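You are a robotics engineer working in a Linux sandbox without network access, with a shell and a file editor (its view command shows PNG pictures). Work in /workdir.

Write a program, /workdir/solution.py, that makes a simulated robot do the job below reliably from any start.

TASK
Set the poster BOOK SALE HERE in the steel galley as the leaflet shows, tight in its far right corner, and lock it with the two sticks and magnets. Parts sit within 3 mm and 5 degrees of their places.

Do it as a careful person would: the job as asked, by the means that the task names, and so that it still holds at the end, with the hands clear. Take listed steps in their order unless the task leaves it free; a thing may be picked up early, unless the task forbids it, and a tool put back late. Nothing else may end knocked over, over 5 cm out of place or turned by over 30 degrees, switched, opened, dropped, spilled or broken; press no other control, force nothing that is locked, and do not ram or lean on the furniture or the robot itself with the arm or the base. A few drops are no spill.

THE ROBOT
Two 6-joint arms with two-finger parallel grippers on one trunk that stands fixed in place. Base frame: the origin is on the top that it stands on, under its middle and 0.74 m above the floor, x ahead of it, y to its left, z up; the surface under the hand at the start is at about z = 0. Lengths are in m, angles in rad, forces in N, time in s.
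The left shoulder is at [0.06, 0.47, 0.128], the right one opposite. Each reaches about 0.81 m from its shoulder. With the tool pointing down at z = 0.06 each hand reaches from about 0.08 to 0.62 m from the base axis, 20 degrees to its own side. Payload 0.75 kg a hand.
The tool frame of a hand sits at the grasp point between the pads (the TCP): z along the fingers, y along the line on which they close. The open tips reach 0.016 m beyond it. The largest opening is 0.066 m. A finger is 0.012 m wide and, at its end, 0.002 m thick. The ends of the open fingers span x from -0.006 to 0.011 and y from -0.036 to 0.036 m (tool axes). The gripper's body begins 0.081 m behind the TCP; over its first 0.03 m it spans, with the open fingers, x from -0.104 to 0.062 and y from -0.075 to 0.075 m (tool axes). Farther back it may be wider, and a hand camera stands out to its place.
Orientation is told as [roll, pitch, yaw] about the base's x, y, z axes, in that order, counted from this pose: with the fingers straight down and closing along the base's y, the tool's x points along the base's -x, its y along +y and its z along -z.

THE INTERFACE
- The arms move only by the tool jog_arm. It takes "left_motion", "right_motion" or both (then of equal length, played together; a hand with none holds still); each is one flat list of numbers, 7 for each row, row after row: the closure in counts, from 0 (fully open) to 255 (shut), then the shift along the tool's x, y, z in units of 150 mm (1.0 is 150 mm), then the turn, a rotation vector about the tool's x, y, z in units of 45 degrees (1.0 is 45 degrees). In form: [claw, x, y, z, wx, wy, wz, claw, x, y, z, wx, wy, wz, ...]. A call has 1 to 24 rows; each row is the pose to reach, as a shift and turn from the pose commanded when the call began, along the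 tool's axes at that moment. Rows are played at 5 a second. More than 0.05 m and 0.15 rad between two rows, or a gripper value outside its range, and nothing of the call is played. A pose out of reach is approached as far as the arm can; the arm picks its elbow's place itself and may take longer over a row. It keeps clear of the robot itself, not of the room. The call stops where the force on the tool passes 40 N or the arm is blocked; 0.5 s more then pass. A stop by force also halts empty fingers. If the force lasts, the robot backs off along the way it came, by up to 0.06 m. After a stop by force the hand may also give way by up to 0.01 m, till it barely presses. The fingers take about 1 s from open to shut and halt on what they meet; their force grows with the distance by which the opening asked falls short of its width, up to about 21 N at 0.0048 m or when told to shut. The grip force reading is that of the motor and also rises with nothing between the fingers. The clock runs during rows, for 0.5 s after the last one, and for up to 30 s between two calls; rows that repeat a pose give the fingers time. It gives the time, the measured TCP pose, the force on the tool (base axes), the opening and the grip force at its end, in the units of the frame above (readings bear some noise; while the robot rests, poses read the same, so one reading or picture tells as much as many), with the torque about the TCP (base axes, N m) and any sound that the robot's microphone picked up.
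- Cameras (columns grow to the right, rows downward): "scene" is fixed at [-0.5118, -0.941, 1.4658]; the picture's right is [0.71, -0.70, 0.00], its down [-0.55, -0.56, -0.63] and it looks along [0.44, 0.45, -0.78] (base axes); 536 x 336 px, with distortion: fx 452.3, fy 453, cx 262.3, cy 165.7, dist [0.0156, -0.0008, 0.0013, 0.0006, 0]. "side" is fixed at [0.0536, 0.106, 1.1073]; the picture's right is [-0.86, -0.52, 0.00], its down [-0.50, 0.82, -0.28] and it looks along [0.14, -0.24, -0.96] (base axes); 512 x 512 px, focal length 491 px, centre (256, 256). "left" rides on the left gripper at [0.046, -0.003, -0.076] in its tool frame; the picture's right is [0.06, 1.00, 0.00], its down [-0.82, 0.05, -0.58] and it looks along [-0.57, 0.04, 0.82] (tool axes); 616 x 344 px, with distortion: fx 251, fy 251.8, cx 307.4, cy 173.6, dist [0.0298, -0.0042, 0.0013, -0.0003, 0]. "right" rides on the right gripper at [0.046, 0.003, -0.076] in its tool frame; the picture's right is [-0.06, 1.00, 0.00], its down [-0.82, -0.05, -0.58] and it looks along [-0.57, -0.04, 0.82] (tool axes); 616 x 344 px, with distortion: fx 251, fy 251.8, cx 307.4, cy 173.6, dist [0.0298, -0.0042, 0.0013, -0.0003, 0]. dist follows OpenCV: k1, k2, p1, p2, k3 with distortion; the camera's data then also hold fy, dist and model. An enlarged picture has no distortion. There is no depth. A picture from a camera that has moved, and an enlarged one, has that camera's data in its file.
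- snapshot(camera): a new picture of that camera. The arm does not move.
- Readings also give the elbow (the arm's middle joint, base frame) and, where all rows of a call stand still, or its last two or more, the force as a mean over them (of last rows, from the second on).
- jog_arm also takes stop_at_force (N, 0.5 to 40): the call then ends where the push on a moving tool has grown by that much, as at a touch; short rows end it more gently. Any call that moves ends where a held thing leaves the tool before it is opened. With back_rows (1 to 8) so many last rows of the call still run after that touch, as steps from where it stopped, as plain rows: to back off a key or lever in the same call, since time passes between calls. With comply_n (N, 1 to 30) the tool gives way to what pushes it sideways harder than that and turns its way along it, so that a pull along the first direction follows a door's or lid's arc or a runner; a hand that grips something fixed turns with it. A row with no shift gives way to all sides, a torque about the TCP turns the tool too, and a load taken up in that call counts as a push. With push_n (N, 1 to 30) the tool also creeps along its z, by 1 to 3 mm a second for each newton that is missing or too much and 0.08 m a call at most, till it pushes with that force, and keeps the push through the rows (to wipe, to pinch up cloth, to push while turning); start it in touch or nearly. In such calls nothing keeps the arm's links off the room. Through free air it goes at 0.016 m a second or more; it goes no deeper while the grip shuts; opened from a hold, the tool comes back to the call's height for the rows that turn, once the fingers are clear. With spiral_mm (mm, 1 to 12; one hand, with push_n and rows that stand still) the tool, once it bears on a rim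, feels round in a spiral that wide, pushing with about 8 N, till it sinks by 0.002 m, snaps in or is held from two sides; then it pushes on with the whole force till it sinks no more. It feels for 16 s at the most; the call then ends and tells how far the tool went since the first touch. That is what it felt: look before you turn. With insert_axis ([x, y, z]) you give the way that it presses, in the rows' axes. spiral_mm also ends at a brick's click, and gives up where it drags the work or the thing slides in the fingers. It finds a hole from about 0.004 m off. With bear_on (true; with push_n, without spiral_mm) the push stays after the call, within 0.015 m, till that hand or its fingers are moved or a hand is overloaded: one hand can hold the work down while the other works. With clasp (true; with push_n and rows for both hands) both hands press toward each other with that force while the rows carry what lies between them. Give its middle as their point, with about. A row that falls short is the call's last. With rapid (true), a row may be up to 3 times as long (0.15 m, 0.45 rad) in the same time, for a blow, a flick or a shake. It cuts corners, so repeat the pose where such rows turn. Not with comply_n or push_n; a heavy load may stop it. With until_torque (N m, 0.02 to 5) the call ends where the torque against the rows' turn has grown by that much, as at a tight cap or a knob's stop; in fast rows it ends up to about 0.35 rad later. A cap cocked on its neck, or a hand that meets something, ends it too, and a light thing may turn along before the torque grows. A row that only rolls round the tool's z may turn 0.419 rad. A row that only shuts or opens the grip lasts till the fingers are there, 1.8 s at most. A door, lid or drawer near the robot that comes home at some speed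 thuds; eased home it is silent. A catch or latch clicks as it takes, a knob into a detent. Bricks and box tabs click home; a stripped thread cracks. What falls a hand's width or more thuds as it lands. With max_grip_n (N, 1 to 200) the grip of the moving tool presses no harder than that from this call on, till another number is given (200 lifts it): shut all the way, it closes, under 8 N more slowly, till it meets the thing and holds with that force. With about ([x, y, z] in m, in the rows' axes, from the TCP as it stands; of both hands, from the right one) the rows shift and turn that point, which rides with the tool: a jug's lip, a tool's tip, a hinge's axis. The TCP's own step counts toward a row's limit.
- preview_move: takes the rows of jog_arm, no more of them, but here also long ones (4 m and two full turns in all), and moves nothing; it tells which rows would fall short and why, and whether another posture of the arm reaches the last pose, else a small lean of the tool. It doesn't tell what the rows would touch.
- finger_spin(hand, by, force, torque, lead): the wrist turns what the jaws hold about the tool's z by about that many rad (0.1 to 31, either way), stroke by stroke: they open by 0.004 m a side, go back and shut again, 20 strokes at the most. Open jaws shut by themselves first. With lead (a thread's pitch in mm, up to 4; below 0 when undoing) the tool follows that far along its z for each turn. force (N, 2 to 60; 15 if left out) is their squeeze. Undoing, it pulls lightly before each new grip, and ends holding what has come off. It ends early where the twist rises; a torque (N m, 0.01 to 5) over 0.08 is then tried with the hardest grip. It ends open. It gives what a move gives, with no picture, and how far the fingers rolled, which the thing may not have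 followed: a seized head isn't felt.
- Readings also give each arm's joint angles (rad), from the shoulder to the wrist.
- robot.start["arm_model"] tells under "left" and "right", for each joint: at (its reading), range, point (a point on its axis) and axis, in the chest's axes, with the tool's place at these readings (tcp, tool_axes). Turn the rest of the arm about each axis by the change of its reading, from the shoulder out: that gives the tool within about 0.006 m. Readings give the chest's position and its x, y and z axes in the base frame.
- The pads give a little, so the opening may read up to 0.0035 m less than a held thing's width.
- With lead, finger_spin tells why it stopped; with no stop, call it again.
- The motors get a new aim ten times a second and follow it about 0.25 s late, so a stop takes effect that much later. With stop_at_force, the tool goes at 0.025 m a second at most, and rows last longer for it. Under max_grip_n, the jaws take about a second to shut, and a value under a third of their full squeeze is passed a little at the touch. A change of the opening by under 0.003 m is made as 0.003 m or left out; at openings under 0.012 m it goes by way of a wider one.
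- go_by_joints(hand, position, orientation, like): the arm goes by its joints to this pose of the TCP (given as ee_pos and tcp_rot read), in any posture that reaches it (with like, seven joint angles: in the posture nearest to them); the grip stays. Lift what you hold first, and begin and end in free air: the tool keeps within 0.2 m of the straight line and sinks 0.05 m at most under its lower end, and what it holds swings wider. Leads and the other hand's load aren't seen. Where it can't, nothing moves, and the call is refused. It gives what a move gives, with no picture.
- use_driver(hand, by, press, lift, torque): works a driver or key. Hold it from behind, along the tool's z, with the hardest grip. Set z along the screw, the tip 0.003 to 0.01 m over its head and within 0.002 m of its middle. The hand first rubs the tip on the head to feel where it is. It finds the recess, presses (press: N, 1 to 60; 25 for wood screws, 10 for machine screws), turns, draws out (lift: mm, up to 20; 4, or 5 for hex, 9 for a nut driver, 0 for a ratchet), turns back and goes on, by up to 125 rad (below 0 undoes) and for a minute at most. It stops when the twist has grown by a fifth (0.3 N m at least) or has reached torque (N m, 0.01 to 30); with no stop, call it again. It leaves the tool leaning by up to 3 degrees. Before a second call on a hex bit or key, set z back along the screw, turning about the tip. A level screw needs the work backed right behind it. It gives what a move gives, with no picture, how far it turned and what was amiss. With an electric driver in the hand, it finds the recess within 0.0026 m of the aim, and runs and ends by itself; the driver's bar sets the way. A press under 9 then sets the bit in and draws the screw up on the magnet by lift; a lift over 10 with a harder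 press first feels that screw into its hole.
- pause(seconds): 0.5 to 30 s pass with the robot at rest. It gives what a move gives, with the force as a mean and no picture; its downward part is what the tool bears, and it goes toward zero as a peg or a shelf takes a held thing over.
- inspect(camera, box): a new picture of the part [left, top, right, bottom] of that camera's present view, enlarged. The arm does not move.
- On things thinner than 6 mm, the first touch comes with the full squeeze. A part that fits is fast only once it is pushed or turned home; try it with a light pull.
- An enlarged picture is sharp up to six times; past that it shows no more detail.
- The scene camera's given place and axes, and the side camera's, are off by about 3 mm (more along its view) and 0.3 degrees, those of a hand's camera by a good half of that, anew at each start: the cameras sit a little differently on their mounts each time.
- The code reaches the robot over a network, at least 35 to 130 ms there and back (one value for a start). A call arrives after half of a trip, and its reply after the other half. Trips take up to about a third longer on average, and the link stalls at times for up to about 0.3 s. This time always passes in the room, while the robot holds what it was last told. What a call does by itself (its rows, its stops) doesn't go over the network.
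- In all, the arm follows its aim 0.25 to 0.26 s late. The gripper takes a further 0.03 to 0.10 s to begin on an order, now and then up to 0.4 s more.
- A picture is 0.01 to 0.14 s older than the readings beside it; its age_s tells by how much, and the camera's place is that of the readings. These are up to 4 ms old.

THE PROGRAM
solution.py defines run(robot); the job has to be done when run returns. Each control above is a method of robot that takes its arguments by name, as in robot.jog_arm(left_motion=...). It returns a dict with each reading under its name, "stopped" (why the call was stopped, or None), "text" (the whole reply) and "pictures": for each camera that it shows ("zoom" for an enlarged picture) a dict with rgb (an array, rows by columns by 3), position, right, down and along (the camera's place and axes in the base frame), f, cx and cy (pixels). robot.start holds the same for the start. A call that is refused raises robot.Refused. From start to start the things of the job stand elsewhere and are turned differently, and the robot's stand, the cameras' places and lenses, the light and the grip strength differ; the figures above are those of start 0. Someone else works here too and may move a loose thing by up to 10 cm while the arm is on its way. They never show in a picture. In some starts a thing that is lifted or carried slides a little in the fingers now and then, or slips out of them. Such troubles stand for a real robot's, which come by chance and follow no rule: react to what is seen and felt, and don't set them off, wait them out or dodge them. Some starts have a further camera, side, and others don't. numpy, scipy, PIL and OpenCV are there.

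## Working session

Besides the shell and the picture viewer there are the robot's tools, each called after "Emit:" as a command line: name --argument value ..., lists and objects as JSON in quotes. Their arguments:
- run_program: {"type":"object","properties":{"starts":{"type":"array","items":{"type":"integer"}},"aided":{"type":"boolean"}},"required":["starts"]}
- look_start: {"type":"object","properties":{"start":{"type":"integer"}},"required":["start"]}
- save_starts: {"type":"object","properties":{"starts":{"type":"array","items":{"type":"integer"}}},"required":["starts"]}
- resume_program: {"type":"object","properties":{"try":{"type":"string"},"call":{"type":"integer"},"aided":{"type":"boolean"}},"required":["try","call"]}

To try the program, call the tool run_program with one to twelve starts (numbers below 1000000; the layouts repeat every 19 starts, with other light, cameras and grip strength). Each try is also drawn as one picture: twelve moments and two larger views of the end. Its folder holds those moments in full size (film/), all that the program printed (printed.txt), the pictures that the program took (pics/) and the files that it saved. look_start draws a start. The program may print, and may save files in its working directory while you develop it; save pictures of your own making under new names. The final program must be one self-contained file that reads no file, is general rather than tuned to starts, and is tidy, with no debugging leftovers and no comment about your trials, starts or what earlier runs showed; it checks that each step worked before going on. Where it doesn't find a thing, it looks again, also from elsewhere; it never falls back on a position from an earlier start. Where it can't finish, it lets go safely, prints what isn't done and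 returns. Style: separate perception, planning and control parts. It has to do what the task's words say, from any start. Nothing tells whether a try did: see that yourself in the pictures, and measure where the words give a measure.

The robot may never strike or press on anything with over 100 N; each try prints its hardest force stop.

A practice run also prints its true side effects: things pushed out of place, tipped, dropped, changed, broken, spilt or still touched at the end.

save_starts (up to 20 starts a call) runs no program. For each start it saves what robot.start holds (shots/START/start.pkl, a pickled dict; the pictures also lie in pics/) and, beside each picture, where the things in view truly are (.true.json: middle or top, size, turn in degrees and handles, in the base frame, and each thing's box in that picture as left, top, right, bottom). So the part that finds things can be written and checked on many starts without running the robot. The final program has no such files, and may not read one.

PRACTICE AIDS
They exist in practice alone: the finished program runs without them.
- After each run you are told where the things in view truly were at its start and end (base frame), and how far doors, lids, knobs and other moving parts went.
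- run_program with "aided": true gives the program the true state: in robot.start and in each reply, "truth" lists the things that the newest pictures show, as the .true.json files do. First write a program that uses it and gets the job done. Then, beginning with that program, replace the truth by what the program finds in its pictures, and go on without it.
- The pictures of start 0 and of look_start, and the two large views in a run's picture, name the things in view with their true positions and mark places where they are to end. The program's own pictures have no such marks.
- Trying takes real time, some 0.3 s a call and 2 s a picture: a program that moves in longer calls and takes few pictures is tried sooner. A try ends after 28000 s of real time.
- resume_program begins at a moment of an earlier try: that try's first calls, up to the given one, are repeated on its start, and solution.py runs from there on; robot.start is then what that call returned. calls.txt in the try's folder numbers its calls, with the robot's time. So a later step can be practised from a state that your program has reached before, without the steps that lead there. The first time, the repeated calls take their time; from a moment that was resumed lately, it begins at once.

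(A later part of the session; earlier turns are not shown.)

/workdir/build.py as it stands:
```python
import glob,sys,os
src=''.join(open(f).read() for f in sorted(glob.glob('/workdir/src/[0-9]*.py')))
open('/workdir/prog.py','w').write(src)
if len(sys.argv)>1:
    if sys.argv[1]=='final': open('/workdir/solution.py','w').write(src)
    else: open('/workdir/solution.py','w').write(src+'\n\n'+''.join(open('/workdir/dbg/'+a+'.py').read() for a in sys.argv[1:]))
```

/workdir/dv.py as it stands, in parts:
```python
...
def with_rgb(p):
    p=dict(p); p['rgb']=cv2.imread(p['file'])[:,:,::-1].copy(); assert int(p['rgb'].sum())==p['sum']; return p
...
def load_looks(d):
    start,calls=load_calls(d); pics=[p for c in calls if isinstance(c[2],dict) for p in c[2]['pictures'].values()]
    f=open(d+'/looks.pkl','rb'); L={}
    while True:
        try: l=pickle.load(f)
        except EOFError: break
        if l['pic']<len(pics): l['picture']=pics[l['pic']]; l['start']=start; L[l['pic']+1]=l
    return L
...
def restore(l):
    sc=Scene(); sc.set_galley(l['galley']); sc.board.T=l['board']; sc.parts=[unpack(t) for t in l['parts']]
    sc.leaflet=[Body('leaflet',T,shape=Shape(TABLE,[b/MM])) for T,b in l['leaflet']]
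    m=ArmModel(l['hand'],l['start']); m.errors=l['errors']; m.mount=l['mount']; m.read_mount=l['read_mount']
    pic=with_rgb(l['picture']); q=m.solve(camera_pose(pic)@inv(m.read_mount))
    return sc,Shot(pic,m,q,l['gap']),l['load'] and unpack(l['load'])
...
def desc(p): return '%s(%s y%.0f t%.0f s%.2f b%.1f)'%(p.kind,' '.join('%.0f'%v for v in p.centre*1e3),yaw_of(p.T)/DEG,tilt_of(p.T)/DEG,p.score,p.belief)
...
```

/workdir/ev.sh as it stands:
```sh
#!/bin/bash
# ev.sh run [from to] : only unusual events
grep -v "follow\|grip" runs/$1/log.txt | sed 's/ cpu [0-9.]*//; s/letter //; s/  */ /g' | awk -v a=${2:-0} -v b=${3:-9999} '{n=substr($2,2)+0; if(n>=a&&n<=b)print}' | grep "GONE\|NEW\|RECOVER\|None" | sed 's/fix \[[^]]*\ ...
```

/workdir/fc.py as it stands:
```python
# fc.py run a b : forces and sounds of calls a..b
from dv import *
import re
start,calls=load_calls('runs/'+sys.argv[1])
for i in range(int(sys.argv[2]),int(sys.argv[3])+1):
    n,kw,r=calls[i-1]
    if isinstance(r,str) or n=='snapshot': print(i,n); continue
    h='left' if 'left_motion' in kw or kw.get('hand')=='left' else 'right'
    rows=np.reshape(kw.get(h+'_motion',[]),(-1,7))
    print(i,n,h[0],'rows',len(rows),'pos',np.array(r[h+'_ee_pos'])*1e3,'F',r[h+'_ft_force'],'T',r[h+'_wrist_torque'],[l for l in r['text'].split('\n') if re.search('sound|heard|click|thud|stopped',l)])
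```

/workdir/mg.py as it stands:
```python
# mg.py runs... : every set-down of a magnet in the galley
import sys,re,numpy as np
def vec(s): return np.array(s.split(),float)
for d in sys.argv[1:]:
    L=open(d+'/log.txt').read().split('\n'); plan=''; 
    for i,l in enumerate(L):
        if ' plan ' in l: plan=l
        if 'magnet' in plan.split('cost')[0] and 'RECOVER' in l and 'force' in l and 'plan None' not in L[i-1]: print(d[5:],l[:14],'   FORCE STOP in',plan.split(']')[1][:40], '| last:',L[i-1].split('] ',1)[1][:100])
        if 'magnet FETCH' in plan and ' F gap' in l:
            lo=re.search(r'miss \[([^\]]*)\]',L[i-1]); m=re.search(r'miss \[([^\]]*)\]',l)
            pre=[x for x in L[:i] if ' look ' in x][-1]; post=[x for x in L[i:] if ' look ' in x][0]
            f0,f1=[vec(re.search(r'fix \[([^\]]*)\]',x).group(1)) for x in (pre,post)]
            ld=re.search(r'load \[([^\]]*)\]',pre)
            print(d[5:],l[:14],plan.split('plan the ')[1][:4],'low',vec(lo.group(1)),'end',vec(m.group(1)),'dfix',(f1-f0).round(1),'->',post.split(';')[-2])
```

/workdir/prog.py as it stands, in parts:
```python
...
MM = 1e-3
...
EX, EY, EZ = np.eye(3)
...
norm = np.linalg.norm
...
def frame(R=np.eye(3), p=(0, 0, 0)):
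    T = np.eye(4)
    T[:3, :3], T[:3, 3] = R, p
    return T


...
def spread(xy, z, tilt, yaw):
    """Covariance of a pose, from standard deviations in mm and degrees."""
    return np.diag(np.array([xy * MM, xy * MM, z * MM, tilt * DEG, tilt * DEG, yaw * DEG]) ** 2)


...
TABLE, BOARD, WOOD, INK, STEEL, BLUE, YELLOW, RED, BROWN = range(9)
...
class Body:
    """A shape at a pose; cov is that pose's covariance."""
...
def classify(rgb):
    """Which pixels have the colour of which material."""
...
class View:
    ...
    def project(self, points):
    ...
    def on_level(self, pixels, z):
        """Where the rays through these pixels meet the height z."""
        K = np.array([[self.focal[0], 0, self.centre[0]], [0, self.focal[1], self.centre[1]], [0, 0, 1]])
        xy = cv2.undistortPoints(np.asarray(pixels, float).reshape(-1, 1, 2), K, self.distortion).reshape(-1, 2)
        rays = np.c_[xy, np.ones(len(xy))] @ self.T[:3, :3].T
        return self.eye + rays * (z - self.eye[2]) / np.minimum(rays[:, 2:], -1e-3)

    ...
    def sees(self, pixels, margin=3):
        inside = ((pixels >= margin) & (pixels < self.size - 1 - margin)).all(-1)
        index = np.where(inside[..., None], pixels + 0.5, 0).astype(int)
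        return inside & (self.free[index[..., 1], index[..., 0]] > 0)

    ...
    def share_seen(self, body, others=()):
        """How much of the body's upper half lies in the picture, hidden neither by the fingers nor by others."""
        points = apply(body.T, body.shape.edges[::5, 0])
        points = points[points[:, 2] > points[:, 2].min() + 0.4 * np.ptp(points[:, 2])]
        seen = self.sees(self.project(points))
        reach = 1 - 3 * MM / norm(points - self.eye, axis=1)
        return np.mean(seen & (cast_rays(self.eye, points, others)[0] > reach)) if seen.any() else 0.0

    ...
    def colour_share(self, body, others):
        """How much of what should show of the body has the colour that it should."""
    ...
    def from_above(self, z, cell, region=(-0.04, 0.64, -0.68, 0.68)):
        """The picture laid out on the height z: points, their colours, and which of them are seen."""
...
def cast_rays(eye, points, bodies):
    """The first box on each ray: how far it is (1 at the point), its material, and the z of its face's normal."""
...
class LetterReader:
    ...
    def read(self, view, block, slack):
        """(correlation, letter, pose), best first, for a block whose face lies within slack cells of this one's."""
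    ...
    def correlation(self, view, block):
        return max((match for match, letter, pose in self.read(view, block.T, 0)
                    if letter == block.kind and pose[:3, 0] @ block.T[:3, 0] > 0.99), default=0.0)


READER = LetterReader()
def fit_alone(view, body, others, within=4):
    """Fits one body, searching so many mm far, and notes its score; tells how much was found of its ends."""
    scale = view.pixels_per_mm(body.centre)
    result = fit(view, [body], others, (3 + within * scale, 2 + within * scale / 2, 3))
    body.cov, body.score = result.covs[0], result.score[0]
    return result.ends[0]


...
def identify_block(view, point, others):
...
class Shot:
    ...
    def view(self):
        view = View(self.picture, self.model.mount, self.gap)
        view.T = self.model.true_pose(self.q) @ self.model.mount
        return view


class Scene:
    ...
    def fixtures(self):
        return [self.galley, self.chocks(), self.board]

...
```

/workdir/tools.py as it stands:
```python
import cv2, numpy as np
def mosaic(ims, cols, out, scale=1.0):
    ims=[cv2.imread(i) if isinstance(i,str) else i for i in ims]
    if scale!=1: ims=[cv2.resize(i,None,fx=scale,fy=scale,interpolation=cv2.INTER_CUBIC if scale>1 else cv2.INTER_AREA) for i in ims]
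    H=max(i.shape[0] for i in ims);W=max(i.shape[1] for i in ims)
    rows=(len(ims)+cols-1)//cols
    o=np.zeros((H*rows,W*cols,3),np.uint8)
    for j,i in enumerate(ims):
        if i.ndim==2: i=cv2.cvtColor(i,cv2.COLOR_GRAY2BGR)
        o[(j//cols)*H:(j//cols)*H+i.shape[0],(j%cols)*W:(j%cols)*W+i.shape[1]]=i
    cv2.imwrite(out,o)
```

```bash
cd /workdir; grep "galley" runs/015_start48/log.txt | cut -c1-1200; ./ev.sh 015_start48 | cut -c1-240 | head -30; cat see.py; cat t2.py
```

```text
[60 p28 t77] galley [ 444.2 -127.6   13. ] strip(450 216 17 y31 t0 s0.98 b0.4) strip(427 350 17 y19 t0 s0.99 b0.3) magnet(504 294 20 y99 t125 s0.57 b0.0) F(339 -189 21 y-92 t0 s0.82 b0.0) side stick(412 -243 17 y-89 t0 s0.92 b0.1) B(122 -200 12 y70 t0 s0.69 b0.0) R(204 -190 19 y56 t15 s0.80 b0.0) foot stick(455 -309 17 y87 t0 s0.94 b0.0) E(230 -446 21 y20 t2 s0.79 b0.0) magnet(407 -436 22 y88 t3 s0.73 b0.0) E(173 91 11 y99 t0 s0.85 b0.0) H(490 127 20 y8 t0 s0.77 b0.0) L(350 135 21 y-65 t0 s0.89 b0.0) O(234 185 19 y49 t2 s0.87 b0.0) P(256 248 21 y-88 t0 s0.89 b0.0) K(173 332 11 y46 t0 s0.76 b0.0)
[0 p0 t0] RECOVER None
[132 p45 t222] look r NEW O(247 -256 20 y-100 t180 s0.70 b0.0) 
[135 p46 t234] look r GONE O(248 -256 20 y-34 t180 s0.98 b0.0) NEW O(248 -256 20 y-3 t179 s0.99 b0.0) 
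[166 p51 t293] look l GONE O(280 0 24 y0 t0 s0.28 b0.0) 
[170 p52 t305] look r NEW O(282 2 24 y144 t180 s0.99 b0.0) 
[211 p60 t393] look r NEW L(332 -215 45 y74 t14 s0.57 b0.0) 
[219 p64 t405] look r NEW O(327 -288 22 y22 t1 s0.94 b0.0) 
[236 p67 t434] look r GONE L(334 -211 42 y74 t14 s0.02 b0.0) 
[260 p76 t487] look l GONE K(173 332 12 y46 t0 s0.03 b0.0) NEW K(90 281 12 y44 t0 s0.95 b0.0) 
[289 p82 t545] look l GONE magnet(504 294 20 y99 t125 s0.44 b0.0) NEW magnet(505 291 24 y97 t1 s0.88 b0.0) 
[344 p94 t651] look r NEW L(332 -215 45 y73 t14 s0.55 b0.0) 
[354 p99 t665] look r GONE L(333 -211 42 y73 t14 s0.10 b0.0) 
[363 p103 t682] look l NEW L(299 358 21 y-141 t177 s0.90 b0.0) 
[365 p104 t684] look l GONE L(299 358 20 y170 t180 s0.92 b0.0) NEW L(299 358 20 y-179 t179 s0.93 b0.0) 
[367 p105 t687] look l GONE L(299 358 20 y-178 t180 s0.94 b0.0) NEW L(300 358 20 y-156 t179 s0.95 b0.0) 
[369 p106 t689] look l GONE L(299 357 20 y-57 t180 s0.97 b0.0) NEW L(299 357 20 y-61 t179 s0.98 b0.0) 
[443 p141 t831] look l NEW strip(133 746 11 y-163 t73 s0.56 b0.0) 
[445 p142 t834] look l GONE L(299 356 20 y93 t179 s0.89 b0.0) NEW L(299 357 20 y83 t177 s0.97 b0.0) NEW strip(131 690 12 y-163 t69 s0.56 b0.0) 
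[447 p143 t836] look l GONE L(299 356 20 y107 t180 s0.96 b0.0) NEW L(299 356 20 y115 t178 s0.97 b0.0) 
[449 p144 t840] look l GONE L(299 355 20 y93 t180 s0.95 b0.0) NEW L(299 355 20 y115 t179 s0.95 b0.0) 
[496 p166 t928] look r NEW E(293 -451 22 y17 t2 s0.94 b0.0) 
[515 p175 t960] look l GONE L(299 356 20 y129 t180 s0.95 b0.0) NEW L(299 357 20 y126 t180 s0.95 b0.0) 
[517 p176 t962] look l GONE L(299 357 20 y94 t180 s0.94 b0.0) NEW L(299 357 20 y78 t179 s0.95 b0.0) 
[519 p177 t967] look l GONE L(299 357 20 y33 t180 s0.79 b0.0) NEW L(299 357 20 y37 t180 s0.79 b0.0) 
[521 p178 t972] look l GONE L(299 357 20 y92 t180 s0.94 b0.0) NEW L(299 357 21 y94 t179 s1.00 b0.0) 
[523 p179 t975] look l GONE L(299 356 20 y117 t180 s0.97 b0.0) NEW L(299 356 20 y131 t179 s0.98 b0.0) 
[525 p180 t978] look l GONE L(299 356 20 y89 t180 s0.94 b0.0) NEW L(299 355 20 y37 t180 s0.94 b0.0) 
[559 p196 t1036] look l GONE L(299 356 20 y137 t180 s0.89 b0.0) NEW L(299 357 20 y174 t179 s0.90 b0.0) 
[561 p197 t1040] look l GONE L(299 356 20 y45 t180 s0.91 b0.0) NEW L(299 356 20 y19 t179 s0.92 b0.0) 
[569 p201 t1049] RECOVER None
# see.py rundir n[:x0,y0,x1,y1] ...   env RAW=1 adds the raw crop, S=scale, C=cols
from dv import *
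L=load_looks(glob.glob('runs/'+sys.argv[1])[0]); ims=[]; S=float(os.environ.get('S',1.5))
for a in sys.argv[2:]:
    n,*c=a.split(':'); sc,v,extra=redo(L[int(n)]); print(n,occ(sc))
    sc_=int(np.ceil(S)); 
    for bodies in ([[]] if os.environ.get('RAW') else [])+([] if os.environ.get('RAW')=='only' else [[sc.galley,sc.board]+[p for p in sc.parts if v.share_seen(p)>0.05]+extra]):
        im=draw(v,bodies,[sc.chocks()],sc_,tint=not c)
        if c: x0,y0,x1,y1=[int(u)*sc_ for u in c[0].split(',')]; im=im[y0:y1,x0:x1]
        im=cv2.resize(im,None,fx=S/sc_,fy=S/sc_,interpolation=cv2.INTER_AREA); cv2.putText(im,n,(4,16),0,.6,(255,255,0),2); ims.append(im)
mosaic(ims,int(os.environ.get('C',2)),'tmp/a.png')
from dv import *
for d in sys.argv[1:]:
    s=int(d.split('start')[1]); rb=Replay(d,strict=False); job=Job(rb); t=time.time()
    shots=[]; o=Arm.shoot
    def shoot(self): shots.append(o(self)); return shots[-1]
    Arm.shoot=shoot
    for a in job.arms: a.take_command()
    job.survey(); Arm.shoot=o
    sc=job.scene
    print('galley',sc.galley.centre*1e3,round(yaw_of(sc.galley.T)/DEG,2),'board',(inv(sc.galley.T)@sc.board.T)[:2,3]*1e3,[l.shape.boxes[0,:,1] for l in sc.leaflet],'t %.1f'%(time.time()-t))
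    for a in job.arms: print(a.model.errors[:6]/DEG,a.model.errors[6:]*100,(a.model.mount-a.model.read_mount)[:3,3]*1e3)
    compare(sc,s)
    pickle.dump((shots,sc.galley.T,sc.board.T,[(p.kind,p.T) for p in sc.parts]),open(f'tmp/shots{s}.pkl','wb'))
```

```bash
cd /workdir; python mg2.py runs/015_* | sed 's/015_start//; s/  */ /g'; python mg.py runs/015_start38 | cut -c1-200
```

```text
38 139 foot first right fwd [-0. 1.] lean -0 err fwd -1.8 lowmiss fwd 0.2 endmiss fwd -0.6 z -2.3 load [-1.5 0.1 -1.3]
38 141 foot nudge right fwd [-0. 1.] lean -0 err fwd 3.6 lowmiss fwd 0.1 endmiss fwd -0.3 z -6.0 load [-1.9 -0.1 -1. ]
38 157 side first left fwd [-1. -0.] lean -21 err fwd -0.9 lowmiss fwd -0.8 endmiss fwd -0.8 z 0.0 load [ 0.3 0.3 -1.8]
38 168 foot nudge right fwd [-0. 1.] lean -0 err fwd 0.2 lowmiss fwd -0.7 endmiss fwd -0.8 z -5.5 load [-2. 0. -1.]
40 140 foot first left fwd [-0. 1.] lean -0 err fwd 0.8 lowmiss fwd -0.9 endmiss fwd -0.3 z -0.9 load [ 1.1 -0. -2. ]
40 146 side first left fwd [-1. -0.] lean -21 err fwd -0.5 lowmiss fwd 0.3 endmiss fwd -0.5 z -0.5 load [ 1. 0.3 -1.2]
41 143 foot first right fwd [-0. -1.] lean -0 err fwd -1.0 lowmiss fwd 0.9 endmiss fwd 0.4 z -1.4 load [ 0.7 0. -1.2]
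41 146 side first left fwd [-1. 0.] lean -14 err fwd -2.3 lowmiss fwd -0.2 endmiss fwd -0.6 z 0.8 load [-0.3 0.2 -1.7]
41 150 side nudge left fwd [-1. -0.] lean -7 err fwd 0.5 lowmiss fwd -0.1 endmiss fwd 0.9 z -2.4 load [ 0.3 0.2 -1.7]
42 152 foot first right fwd [-0. 1.] lean -0 err fwd -0.1 lowmiss fwd 0.1 endmiss fwd -0.4 z -0.7 load [ 0.1 0. -1.5]
42 155 side first left fwd [-1. -0.] lean -7 err fwd -1.2 lowmiss fwd 0.3 endmiss fwd -1.3 z -1.0 load [-0.2 0. 0.5]
43 127 foot first left fwd [ 0. -1.] lean -0 err fwd 1.3 lowmiss fwd -0.7 endmiss fwd 1.0 z -1.8 load [ 0.6 -0.1 -0.9]
43 136 side first left fwd [-1. -0.] lean -28 err fwd -1.3 lowmiss fwd -0.6 endmiss fwd -0.2 z -0.6 load [-0.8 0.2 0.1]
44 133 foot first right fwd [-0. 1.] lean -0 err fwd -2.8 lowmiss fwd -1.0 endmiss fwd -1.0 z -0.6 load [ 1.9 -0. 1.8]
44 135 foot nudge right fwd [0. 1.] lean -0 err fwd 0.7 lowmiss fwd -0.9 endmiss fwd 0.3 z -2.7 load [-2.2 0.1 -1. ]
44 138 side first left fwd [-1. 0.] lean -7 err fwd -3.3 lowmiss fwd -1.3 endmiss fwd -2.6 z -1.0 load [ 0.3 -0. -0.5]
44 142 side nudge left fwd [-1. -0.] lean -7 err fwd -3.4 lowmiss fwd -0.4 endmiss fwd -1.2 z -2.5 load [ 1.4 -0.1 -1.2]
44 146 side nudge left fwd [-1. -0.] lean -7 err fwd -1.2 lowmiss fwd -0.3 endmiss fwd -1.2 z -3.1 load [-0.1 -0. -1.1]
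45 134 foot first left fwd [0. 1.] lean -0 err fwd 0.8 lowmiss fwd 0.1 endmiss fwd -0.6 z -1.7 load [ 0.6 0.1 -2.1]
45 140 side first left fwd [1. 0.] lean -14 err fwd -1.0 lowmiss fwd 0.4 endmiss fwd -2.1 z 0.0 load [ 2. -0.1 -1.6]
46 129 foot first left fwd [-0. 1.] lean -0 err fwd 0.9 lowmiss fwd -0.0 endmiss fwd 0.1 z -1.5 load [ 2. 0. -2.1]
46 135 side first left fwd [-1. 0.] lean -28 err fwd -0.9 lowmiss fwd -0.1 endmiss fwd -1.2 z 0.3 load [1.3 0.1 1.3]
47 141 foot first right fwd [-0. -1.] lean -0 err fwd -3.3 lowmiss fwd -0.1 endmiss fwd -0.5 z -2.1 load [-1. -0.1 0.3]
47 143 foot nudge right fwd [ 0. -1.] lean -0 err fwd -0.7 lowmiss fwd 0.2 endmiss fwd -0.7 z -2.9 load [-1.2 0.1 -0.5]
47 146 side first left fwd [-1. -0.] lean -14 err fwd 1.3 lowmiss fwd 0.4 endmiss fwd 1.2 z 0.4 load [ 1.5 0.1 -3.4]
50 136 foot first left fwd [0. 1.] lean -0 err fwd -0.9 lowmiss fwd -0.1 endmiss fwd -0.7 z -1.3 load [ 0.7 0.1 -1.8]
50 142 side first left fwd [-1. 0.] lean -28 err fwd 0.7 lowmiss fwd 0.7 endmiss fwd 1.0 z -0.7 load [ 0.1 0.1 -0.1]
52 135 foot first right fwd [-0. -1.] lean -0 err fwd 2.3 lowmiss fwd -0.4 endmiss fwd -0.1 z -2.1 load [0.4 0. 0.2]
52 137 foot nudge right fwd [-0. -1.] lean -0 err fwd 0.7 lowmiss fwd -0.1 endmiss fwd -0.1 z -3.2 load [ 2.7 0. -0.6]
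52 139 foot first right fwd [-0. -1.] lean -0 err fwd -0.3 lowmiss fwd 0.4 endmiss fwd 1.0 z -3.4 load [ 1. 0.1 -1.5]
52 142 side first left fwd [-1. 0.] lean -14 err fwd 1.7 lowmiss fwd 0.2 endmiss fwd 0.5 z 0.2 load [-0.4 0.3 1.6]
015_start38 [565 p139 t100 foot low [0.4 0.2 1. ] end [-2.4 -0.6 -0.3] dfix [-0.3  0.9 -0.4] ->  magn 0.0 -1.8 0.1 s0.80
015_start38 [578 p141 t102 foot low [-0.2  0.1 -0.2] end [-5.5 -0.3 -4. ] dfix [ 2.6  1.8 -0.4] ->  magn -0.1 3.6 0.3 s0.82
015_start38 [639 p157 t113 side low [ 0.8  0.8 -0.4] end [0.8 2.7 2. ] dfix [-0.6  0.  -0.7] ->  magn 0.9 -0.1 0.3 s0.79
015_start38 [673 p168 t119 foot low [ 0.2 -0.7 -0.2] end [-3.2 -0.8 -3.5] dfix [ 0.6  0.4 -0.1] ->  magn 1.4 0.2 -0.1 s0.84
```

```bash
cd /workdir; n=$(grep -n "plan the foot magnet" runs/015_start38/log.txt | head -1 | cut -d: -f1); tail -n +$n runs/015_start38/log.txt | sed 's/ cpu [0-9.]*//; s/ t[0-9]*\]/]/; s/letter //; s/  */ /g' | cut -c1-200 | sed -n 8,40p; python fc.py 015_start38 561 583 | cut -c1-200
```

```text
[560 p138] follow r [-1. -0.7 47.6] to [ 372.6 -440.4 76.1] miss [-0.6 0.5 -0.8] rot 0.3 gap 7.0
[561 p138] follow r [-116.4 315.4 4.2] to [ 255.2 -124.9 79.4] miss [-0.3 -0.6 -0.7] rot 0.3 gap 7.0
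[562 p139] look r fix [-0.7 -0.8 -1.3] 0.3 load [-1.5 0.1 -1.3] [ 0.5 1.3 -0.4] s0.65 | E -0.2 -0.2 0.2 s0.97; foot 0.1 -0.5 -0.1 s0.66; side -0.1 -0.0 -0.1 s0.87;
[563 p139] follow r [ 1.2 1.2 -19.2] to [ 255.3 -126.6 58.1] miss [ 0.1 -0.5 0.8] rot 0.3 gap 7.0
[564 p139] follow r [ -0.2 0.4 -20.7] to [ 255.3 -126.6 38.1] miss [0.4 0.2 1. ] rot 0.2 gap 7.0
[565 p139] follow r [ 8.6 -0.3 -7. ] to [ 264.3 -126.6 32.1] miss [-2.4 -0.6 -0.3] rot 0.3 F gap 7.0
[566 p139] grip 15 -> 15.4
[567 p139] follow r [ 0. 0. 48.] to [ 263.8 -126.7 79.9] miss [ 0.7 -0.5 0.1] rot 0.3 gap 15.4
[568 p139] grip 66 -> 65.9
[569 p140] look r fix [-1. 0.1 -1.7] 0.3 | foot 0.3 -0.2 -0.2 s0.79; side -0.2 -0.0 -0.1 s0.92; magn 0.0 -1.8 0.1 s0.80;
[569 p140] plan the foot magnet FETCH right cost 2.2 magnet(262 -127 27 y90 t0 s0.80 b0.0) w 8 gap 16 lean -0
[570 p140] follow r [ -1.9 1.4 -23.9] to [ 262.2 -127.2 56.1] miss [ 0.5 -0.3 0.7] rot 0.3 gap 16.3
[571 p140] follow r [ -0.4 0.2 -24.7] to [ 262.2 -127.3 32.1] miss [0.2 1.2 0.7] rot 0.2 gap 16.3
[572 p140] grip 0 -> 7.0
[573 p140] follow r [ 0.5 -1.6 47.4] to [ 262.2 -127.2 80.1] miss [-0.5 0.2 -0.2] rot 0.3 gap 7.0
[574 p140] follow r [-6.6 3.3 -0.4] to [ 255.2 -123.7 79.5] miss [ 0.4 -0.7 -0. ] rot 0.2 gap 7.0
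[575 p141] look r fix [-1.1 -0.1 -1.4] 0.3 load [-1.9 -0.1 -1. ] [ 0.4 0.8 -0.1] s0.70 | E -0.2 0.3 0.1 s0.95; foot 0.4 -0.2 -0.3 s0.77; side -0.2 -0.0 -0.1 s0.92;
[576 p141] follow r [ -0.3 2.6 -20.1] to [ 255.2 -123.7 59.5] miss [-0.2 0.4 -1. ] rot 0.1 gap 7.0
[577 p141] follow r [ 0.2 -0.4 -19. ] to [ 255.2 -123.7 39.5] miss [-0.2 0.1 -0.2] rot 0.2 gap 7.0
[578 p141] follow r [ 9.2 -0.1 -5.8] to [ 264.2 -123.7 33.5] miss [-5.5 -0.3 -4. ] rot 0.9 F gap 7.0
[579 p141] grip 15 -> 15.4
[580 p141] follow r [ 0. 0. 48.] to [ 262.4 -125.2 78.3] miss [ 0.1 -0.4 -0.1] rot 0.2 gap 15.4
[581 p141] grip 66 -> 65.9
[582 p142] look r fix [ 1.5 1.7 -1.8] 0.5 | foot 0.3 7.5 -0.0 s0.81; side -0.2 -0.0 -0.1 s0.92; magn -0.1 3.6 0.3 s0.82;
[582 p142] plan 2 (E) of HERE LOOK right cost 0.7
[584 p142] follow r [ 50.3 -44.1 3. ] to [ 314.2 -159.5 85. ] miss [-0.7 0.4 -0.2] rot 0.2 gap 65.9
[585 p143] look r fix [ 0. 0.3 -1.4] 0.3 | foot -0.0 8.2 -0.0 s0.79; side -0.2 -0.0 -0.1 s0.92; magn -0.2 3.5 0.3 s0.71;
[585 p143] plan 1 (H) of HERE LOOK right cost 0.2
[586 p143] follow r [ -1.4 -30.9 1.4] to [ 314.1 -189.5 85. ] miss [-0.6 0.3 0.7] rot 0.3 gap 65.9
[587 p144] look r fix [-0.2 0.3 -0.8] 0.3 | foot -0.1 8.1 -0.1 s0.82; side -0.2 -0.0 -0.1 s0.92; magn -0.3 3.6 0.2 s0.66;
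[587 p144] plan 1 (H) of HERE LOOK right cost 0.7
[589 p144] follow r [-1.7 56.5 -2.4] to [ 314.1 -149.5 85. ] miss [0.1 0.2 1.3] rot 0.2 gap 65.9
[590 p145] look r fix [ 1.6 2.4 -0.8] 0.2 | foot -0.2 8.4 -0.0 s0.84; side -0.5 2.2 -1.0 s0.92; magn -0.4 3.7 0.3 s0.81;
561 jog_arm r rows 13 pos [ 254.5 -115.7   95.4] F [-0.5, -0.9, -1.9] T [0.03, -0.08, 0.01] []
562 snapshot
563 jog_arm r rows 5 pos [ 256.3 -116.9   77.1] F [1.6, 1.8, -0.6] T [-0.1, -0.04, -0.02] []
564 jog_arm r rows 5 pos [ 256.7 -116.4   57.3] F [3.0, 6.0, 1.0] T [-0.24, 0.07, 0.05] []
565 jog_arm r rows 8 pos [ 263.2 -117.2   50.1] F [-5.1, -6.8, -3.2] T [0.28, -0.03, -0.03] []
566 jog_arm r rows 1 pos [ 265.  -116.8   50.2] F [-1.8, -2.4, -2.3] T [0.04, -0.17, -0.01] []
567 jog_arm r rows 6 pos [ 265.2 -116.9   98.4] F [0.7, 1.5, -1.1] T [-0.12, 0.02, 0.03] []
568 jog_arm r rows 1 pos [ 265.2 -116.8   98.5] F [0.9, -0.8, -1.0] T [-0.06, -0.04, 0.02] []
569 snapshot
570 jog_arm r rows 5 pos [ 263.5 -117.8   75.1] F [2.0, 1.0, -0.2] T [-0.12, 0.18, -0.04] []
571 jog_arm r rows 5 pos [ 263.5 -116.6   51.1] F [3.3, 6.4, 0.9] T [-0.28, 0.06, 0.02] []
572 jog_arm r rows 1 pos [ 262.8 -116.1   51. ] F [2.7, 6.1, 1.2] T [-0.2, 0.27, -0.03] []
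573 jog_arm r rows 6 pos [ 262.5 -117.2   98.3] F [-0.7, 1.0, -2.2] T [0.13, -0.16, 0.01] []
574 jog_arm r rows 4 pos [ 256.1 -114.7   97.9] F [-0.5, -0.5, -2.1] T [-0.05, 0.0, 0.05] []
575 snapshot
576 jog_arm r rows 5 pos [ 255.8 -113.5   76.6] F [3.4, 5.7, -0.4] T [-0.19, 0.13, 0.0] []
577 jog_arm r rows 5 pos [ 256.  -113.9   57.4] F [3.2, 6.8, -0.2] T [-0.21, 0.06, 0.01] []
578 jog_arm r rows 8 pos [ 260.1 -114.2   47.6] F [-4.6, -3.2, -4.8] T [0.31, 0.01, -0.08] []
579 jog_arm r rows 1 pos [ 263.6 -115.4   48.3] F [-3.3, -3.5, -4.4] T [0.2, -0.18, 0.04] []
580 jog_arm r rows 6 pos [ 263.2 -115.5   96.2] F [-0.5, 0.9, -1.7] T [-0.04, -0.07, 0.0] []
581 jog_arm r rows 1 pos [ 263.3 -115.4   96.4] F [-0.3, 0.8, -1.2] T [-0.09, -0.05, 0.02] []
582 snapshot
583 jog_arm r rows 14 pos [ 291.  -139.5   98.3] F [7.9, 9.9, -1.1] T [-0.22, 0.15, 0.09] []
```

```bash
cd /workdir; RAW=only S=1.0 python see.py 015_start48 45 46 103 104 | cut -c1-100
```

```text
45 B 0.8 -0.1 0.1 s0.79; O 0.8 0.7 -0.0 s0.93;
46 B 0.8 -0.1 0.1 s0.79; O 0.8 0.7 -0.0 s0.93;
103 B 0.4 -0.1 0.2 s0.95; O 0.4 -0.0 -0.0 s0.95; O 0.4 0.1 0.0 s0.93; K 0.3 0.5 -0.1 s0.94; stri 0.3
104 B 0.4 -0.1 0.2 s0.95; O 0.4 -0.0 -0.0 s0.95; O 0.4 0.1 0.0 s0.93; K 0.3 0.5 -0.1 s0.94; stri 0.3
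```

View /workdir/tmp/a.png

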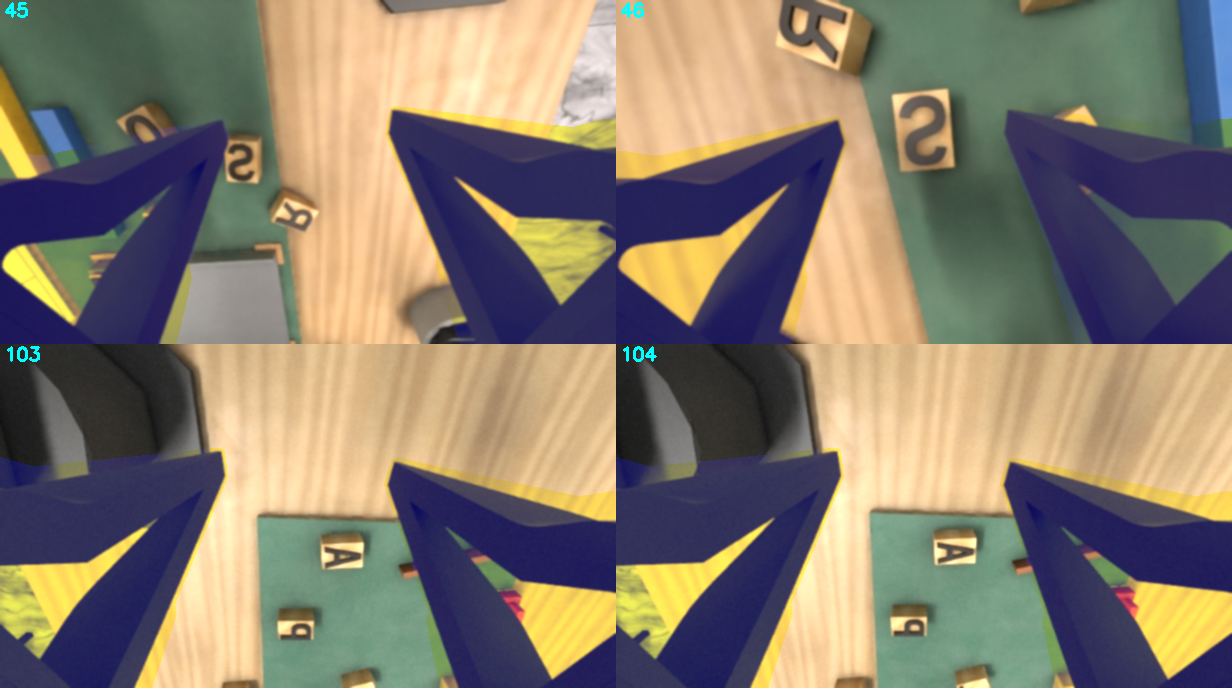

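```bash
cd /workdir; cat > c1.py <<'E'
# c1.py runs : chroma of each material per camera, from ray-cast scene
from dv import *
np.set_printoptions(precision=3)
names={TABLE:'table',BOARD:'board',WOOD:'wood',INK:'ink',STEEL:'steel'}
for d in sys.argv[1:]:
    L=load_looks(d); acc={}
    for n in list(L)[::4]:
        if L[n]['load']: continue
        sc,shot,load=restore(L[n]); v=shot.view()
        cols,rows=np.meshgrid(np.arange(2,616,2),np.arange(2,344,2)); px=np.c_[cols.ravel(),rows.ravel()]
        g=v.on_level(px,0); far,mat,up=cast_rays(v.eye,g,[p for p in sc.parts if v.share_seen(p)>0.1]+sc.fixtures())
        lab=np.where((up>0.9)&v.sees(px)&(norm(g-v.eye,axis=1)<0.3)&(g[:,0]>0.1)&(g[:,0]<0.5),mat+1,0).reshape(rows.shape).astype(np.uint8)
        k=np.ones((3,3),np.uint8); ok=cv2.erode(lab,k)==cv2.dilate(lab,k)
        for m in names: acc.setdefault((L[n]['hand'],m),[]).append(v.rgb[rows,cols][ok&(lab==m+1)])
    for h in ('right','left'):
        out=[]
        for m in names:
            c=np.vstack(acc[h,m]); ch=(c+3)/(c+3).sum(1,keepdims=True); md=np.median(ch,0)
            out.append('%s %3.0f %.3f %.3f'%(names[m],np.median(c.mean(1)),md[0]-md[2],md[1]-(md[0]+md[2])/2)+(' (%2.0f%%)'%(100*classify(c[None])[m].mean()) if m!=TABLE else ''))
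        print(d[9:].replace('start',''),h[0],' | '.join(out),flush=True)
E
python c1.py runs/015_* runs/014_* 2>&1 | sed 's/0\././g'
```

```text
38 r table 151 .086 .006 | board  83 -.083 .067 (94%) | wood 127 .124 .017 (91%) | ink  58 -.026 -.000 (84%) | steel 131 -.053 -.001 (99%)
38 l table 162 .113 .004 | board  84 -.055 .071 (98%) | wood 135 .144 .014 (77%) | ink  68 .053 .004 (53%) | steel 151 -.021 -.002 (97%)
40 r table 122 .104 .010 | board  76 -.079 .069 (99%) | wood 139 .120 .017 (87%) | ink  63 -.024 .000 (80%) | steel 137 -.047 .003 (100%)
40 l table 147 .088 .013 | board  85 -.080 .072 (98%) | wood 128 .125 .023 (97%) | ink  56 -.029 .006 (91%) | steel 138 -.052 .005 (100%)
41 r table 154 .137 .008 | board  91 -.040 .072 (99%) | wood 143 .162 .017 (98%) | ink  64 .017 .004 (76%) | steel 148 -.011 .005 (100%)
41 l table 133 .134 .014 | board  85 -.042 .078 (99%) | wood 148 .168 .023 (100%) | ink  56 .017 .008 (81%) | steel 142 -.012 .004 (99%)
42 r table 125 .143 .013 | board  77 -.034 .077 (99%) | wood 124 .169 .021 (99%) | ink  61 .020 .009 (80%) | steel 139 -.005 .009 (99%)
42 l table 131 .181 .004 | board  77 .007 .074 (99%) | wood 128 .216 .011 (100%) | ink  55 .066 .002 (63%) | steel 136 .035 -.002 (99%)
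43 r table 133 .125 .015 | board  73 -.049 .079 (99%) | wood 119 .160 .025 (97%) | ink  52 .004 .010 (88%) | steel 145 -.018 .007 (99%)
43 l table 128 .111 .017 | board  79 -.072 .076 (100%) | wood 124 .139 .025 (99%) | ink  57 -.022 .008 (97%) | steel 128 -.047 .009 (100%)
44 r table 137 .124 .010 | board  83 -.051 .071 (98%) | wood 131 .152 .018 (97%) | ink  62 .002 .002 (84%) | steel 149 -.022 .002 (99%)
44 l table 131 .139 .013 | board  81 -.048 .074 (98%) | wood 144 .159 .021 (96%) | ink  53 .010 .003 (76%) | steel 169 -.016 .003 (99%)
45 r table 127 .106 .008 | board  71 -.069 .068 (97%) | wood 120 .143 .017 (96%) | ink  52 -.013 -.000 (84%) | steel 151 -.036 -.002 (99%)
45 l table 129 .093 .012 | board  77 -.083 .070 (96%) | wood 126 .130 .022 (95%) | ink  50 -.025 .003 (79%) | steel 117 -.056 .002 (100%)
46 r table 142 .133 .007 | board  79 -.040 .070 (98%) | wood 134 .164 .016 (94%) | ink  64 .024 .002 (65%) | steel 169 -.010 -.003 (99%)
46 l table 163 .126 .003 | board  86 -.044 .064 (99%) | wood 141 .161 .012 (99%) | ink  68 .013 -.001 (71%) | steel 142 -.018 .000 (100%)
47 r table 122 .085 .012 | board  83 -.091 .069 (94%) | wood 140 .111 .021 (90%) | ink  66 -.042 .002 (96%) | steel 147 -.064 .003 (100%)
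47 l table 128 .125 .010 | board  83 -.054 .072 (99%) | wood 138 .159 .018 (99%) | ink  59 .002 .002 (86%) | steel 135 -.024 .001 (100%)
48 r table 142 .166 .003 | board  88 -.008 .071 (95%) | wood 133 .196 .010 (99%) | ink  55 .063 -.001 (58%) | steel 140 .022 -.001 (98%)
48 l table 155 .145 .010 | board  99 -.031 .073 (100%) | wood 170 .161 .015 (92%) | ink  67 .031 .000 (86%) | steel 154 -.002 .002 (99%)
50 r table 133 .116 .011 | board  88 -.057 .070 (98%) | wood 146 .144 .019 (96%) | ink  69 .001 .003 (75%) | steel 166 -.029 .003 (100%)
50 l table 140 .106 .014 | board  82 -.066 .073 (99%) | wood 132 .136 .021 (98%) | ink  63 -.017 .005 (90%) | steel 134 -.039 .004 (100%)
52 r table 126 .095 .012 | board  82 -.075 .072 (93%) | wood 132 .122 .020 (83%) | ink  63 -.001 .004 (65%) | steel 144 -.043 .003 (100%)
52 l table 139 .104 .011 | board  92 -.066 .071 (99%) | wood 148 .138 .020 (97%) | ink  65 -.012 .002 (89%) | steel 186 -.036 .002 (100%)
1 r table 133 .125 .005 | board  82 -.055 .067 (98%) | wood 138 .149 .013 (93%) | ink  63 .007 -.002 (71%) | steel 136 -.025 -.002 (100%)
1 l table 134 .104 .008 | board  74 -.072 .069 (98%) | wood 129 .137 .018 (98%) | ink  57 -.019 .001 (90%) | steel 144 -.043 -.002 (100%)
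11 r table 131 .109 .013 | board  84 -.066 .071 (97%) | wood 135 .136 .021 (94%) | ink  69 -.011 .004 (75%) | steel 149 -.040 .004 (100%)
11 l table 121 .135 .010 | board  83 -.037 .071 (98%) | wood 140 .167 .017 (99%) | ink  64 .017 .002 (79%) | steel 140 -.008 .002 (99%)
13 r table 135 .115 .012 | board  91 -.058 .074 (99%) | wood 170 .136 .018 (98%) | ink  84 -.006 .003 (92%) | steel 178 -.027 .005 (100%)
13 l table 159 .086 .020 | board  96 -.082 .078 (100%) | wood 165 .121 .030 (99%) | ink  68 -.033 .010 (97%) | steel 178 -.053 .009 (99%)
15 r table 133 .127 .010 | board  76 -.047 .071 (99%) | wood 120 .156 .017 (97%) | ink  56 .005 .002 (77%) | steel 133 -.019 .002 (100%)
15 l table 138 .113 .016 | board  80 -.062 .076 (98%) | wood 127 .143 .023 (99%) | ink  63 -.013 .006 (88%) | steel 139 -.034 .005 (100%)
16 r table 137 .081 .015 | board  79 -.089 .075 (98%) | wood 118 .120 .026 (91%) | ink  52 -.035 .007 (88%) | steel 125 -.062 .006 (100%)
16 l table 117 .078 .020 | board  81 -.101 .076 (95%) | wood 134 .113 .029 (95%) | ink  50 -.043 .008 (87%) | steel 143 -.072 .005 (97%)
17 r table 139 .124 -.003 | board  80 -.050 .060 (98%) | wood 128 .157 .006 (97%) | ink  61 .007 -.009 (80%) | steel 131 -.023 -.008 (99%)
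17 l table 136 .121 .007 | board  84 -.058 .066 (99%) | wood 119 .152 .014 (97%) | ink  56 -.009 -.001 (90%) | steel 161 -.027 -.004 (99%)
18 r table 183 .102 .006 | board 102 -.065 .066 (98%) | wood 156 .132 .015 (93%) | ink  84 -.011 -.002 (81%) | steel 183 -.038 -.001 (99%)
18 l table 167 .104 .012 | board 111 -.065 .072 (99%) | wood 173 .132 .021 (90%) | ink  70 .000 .003 (69%) | steel 194 -.034 .002 (99%)
19 r table 135 .091 .011 | board  78 -.083 .069 (98%) | wood 121 .125 .021 (96%) | ink  54 -.033 .001 (88%) | steel 136 -.056 .001 (100%)
19 l table 144 .100 .007 | board  80 -.070 .068 (99%) | wood 138 .140 .016 (100%) | ink  62 -.016 -.003 (87%) | steel 140 -.041 -.002 (100%)
21 r table 129 .138 .005 | board  78 -.045 .066 (98%) | wood 121 .162 .012 (95%) | ink  59 .017 -.003 (69%) | steel 166 -.015 -.002 (100%)
21 l table 124 .151 .005 | board  78 -.026 .066 (98%) | wood 125 .177 .012 (97%) | ink  61 .030 -.002 (75%) | steel 130 .001 -.001 (99%)
23 r table 133 .132 .007 | board  73 -.044 .071 (99%) | wood 117 .165 .016 (98%) | ink  51 .018 .003 (78%) | steel 124 -.014 .002 (100%)
23 l table 142 .168 .001 | board  79 -.005 .069 (98%) | wood 124 .205 .008 (99%) | ink  51 .058 -.003 (67%) | steel 160 .025 -.005 (100%)
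33 r table 134 .102 .006 | board  84 -.070 .067 (96%) | wood 115 .135 .015 (89%) | ink  56 -.008 .000 (71%) | steel 129 -.042 -.000 (99%)
33 l table 153 .087 .008 | board  87 -.085 .069 (98%) | wood 147 .128 .019 (98%) | ink  57 -.030 -.001 (89%) | steel 167 -.053 -.002 (98%)
9 r table 131 .145 .011 | board  75 -.029 .076 (99%) | wood 121 .175 .018 (99%) | ink  57 .028 .005 (82%) | steel 131 -.001 .005 (99%)
9 l table 134 .132 .015 | board  81 -.045 .077 (100%) | wood 139 .166 .023 (100%) | ink  57 .012 .007 (81%) | steel 131 -.018 .006 (100%)
```

```bash
cd /workdir; cat > c2.py <<'E'
from dv import *
np.set_printoptions(precision=3)
L=load_looks('runs/015_start48'); ims=[]
for n,pt in ((46,(0.248,-0.256,0.027)),(103,(0.299,0.357,0.027)),(106,(0.299,0.357,0.027)),(178,(0.299,0.357,0.027))):
    sc,shot,load=restore(L[n]); v=shot.view(); pt=np.array(pt)
    points, rgb, seen = v.from_above(27 * MM, 2 * MM); colours = classify(rgb)
    near=norm(points-pt,axis=2)<0.013
    print(n,'ink',colours[INK][near].mean(),'wood',colours[WOOD][near].mean(), 'dark',np.percentile(rgb[near],15,axis=0),'light',np.percentile(rgb[near],85,axis=0))
    R=READER.read(v,frame(p=pt-10*MM*EZ),7); print([(round(m,2),l) for m,l,_ in R[:4]])
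    oth=[p for p in sc.parts if norm(p.centre-pt)>0.03]+sc.fixtures()
    b=Body(R[0][1],R[0][2],spread(8,10,12,8)); fit_alone(v,b,oth); print('  fit',desc(b),READER.correlation(v,b),v.share_seen(b,oth),v.colour_share(b,oth), identify_block(v,pt-10*MM*EZ,oth))
    u=v.project(pt).astype(int); im=shot.picture['rgb'][max(u[1]-50,0):u[1]+50,u[0]-50:u[0]+50,::-1]
    c=classify(v.rgb); m=np.dstack([c[INK],c[BOARD],c[WOOD]]).astype(np.uint8)[max(u[1]-50,0):u[1]+50,u[0]-50:u[0]+50]*255
    ims+=[cv2.resize(x,(300,300),interpolation=cv2.INTER_NEAREST) for x in (im,m)]
mosaic(ims,4,'tmp/a.png')
# cast per picture
for h in ('left','right'):
    o=[]
    for n,l in list(L.items())[::3]:
        if l['hand']==h:
            rgb=with_rgb(l['picture'])['rgb'].astype(np.float32); rgb=cv2.GaussianBlur(rgb,(0,0),1.5); k=classify(rgb)[BOARD]; c=np.median(rgb[k],0)+3; o.append((c[0]-c[2])/c.sum())
    print(h,np.array(o))
E
python c2.py
```

```text
46 ink 0.24087591240875914 wood 0.7153284671532847 dark [74.473 66.767 60.127] light [172.837 137.632  94.7  ]
[(np.float32(0.88), 'S'), (np.float32(0.86), 'S'), (np.float32(0.68), 'B'), (np.float32(0.63), 'B')]
  fit S(249 -254 22 y173 t1 s0.98 b0.0) 0.8933516 1.0 0.7361111111111112 <prog.Body object at 0x7f86610b1a50>
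103 ink 0.12096774193548387 wood 0.7903225806451613 dark [69.155 62.516 52.776] light [210.663 178.241 120.88 ]
[(np.float32(0.86), 'A'), (np.float32(0.58), 'F'), (np.float32(0.53), 'K'), (np.float32(0.48), 'H')]
  fit A(300 356 22 y-83 t3 s0.93 b0.0) 0.8973954 1.0 0.7430555555555556 <prog.Body object at 0x7f864d054650>
106 ink 0.3467741935483871 wood 0.6129032258064516 dark [53.063 51.365 46.258] light [161.773 130.794  87.058]
[(np.float32(0.87), 'A'), (np.float32(0.55), 'L'), (np.float32(0.51), 'F'), (np.float32(0.48), 'P')]
  fit A(300 355 22 y-84 t1 s0.98 b0.0) 0.8991967 1.0 0.8263888888888888 <prog.Body object at 0x7f864d29b850>
178 ink 0.3225806451612903 wood 0.6129032258064516 dark [75.488 70.12  63.847] light [203.236 169.097 119.643]
[(np.float32(0.91), 'A'), (np.float32(0.55), 'L'), (np.float32(0.52), 'F'), (np.float32(0.48), 'L')]
  fit A(300 356 23 y-84 t2 s0.97 b0.0) 0.9405134 1.0 0.8055555555555556 <prog.Body object at 0x7f864d29b850>
left [-0.034 -0.024 -0.035 -0.034 -0.031 -0.032 -0.034 -0.033 -0.032 -0.03  -0.03     nan -0.031 -0.033 -0.029 -0.031 -0.031 -0.031 -0.032 -0.032 -0.031 -0.034 -0.032]
right [-0.002 -0.012 -0.009 -0.011 -0.01  -0.005 -0.003 -0.013 -0.011 -0.008 -0.009 -0.008 -0.007 -0.008 -0.01  -0.009 -0.004 -0.011 -0.009 -0.012 -0.008 -0.009 -0.006  0.001
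 -0.008 -0.011 -0.009 -0.008 -0.013 -0.01  -0.011 -0.009 -0.01  -0.01  -0.006]
numpy/_core/fromnumeric.py:3860: RuntimeWarning: Mean of empty slice.
  return _methods._mean(a, axis=axis, dtype=dtype,
numpy/_core/_methods.py:136: RuntimeWarning: invalid value encountered in divide
  ret = um.true_divide(
```

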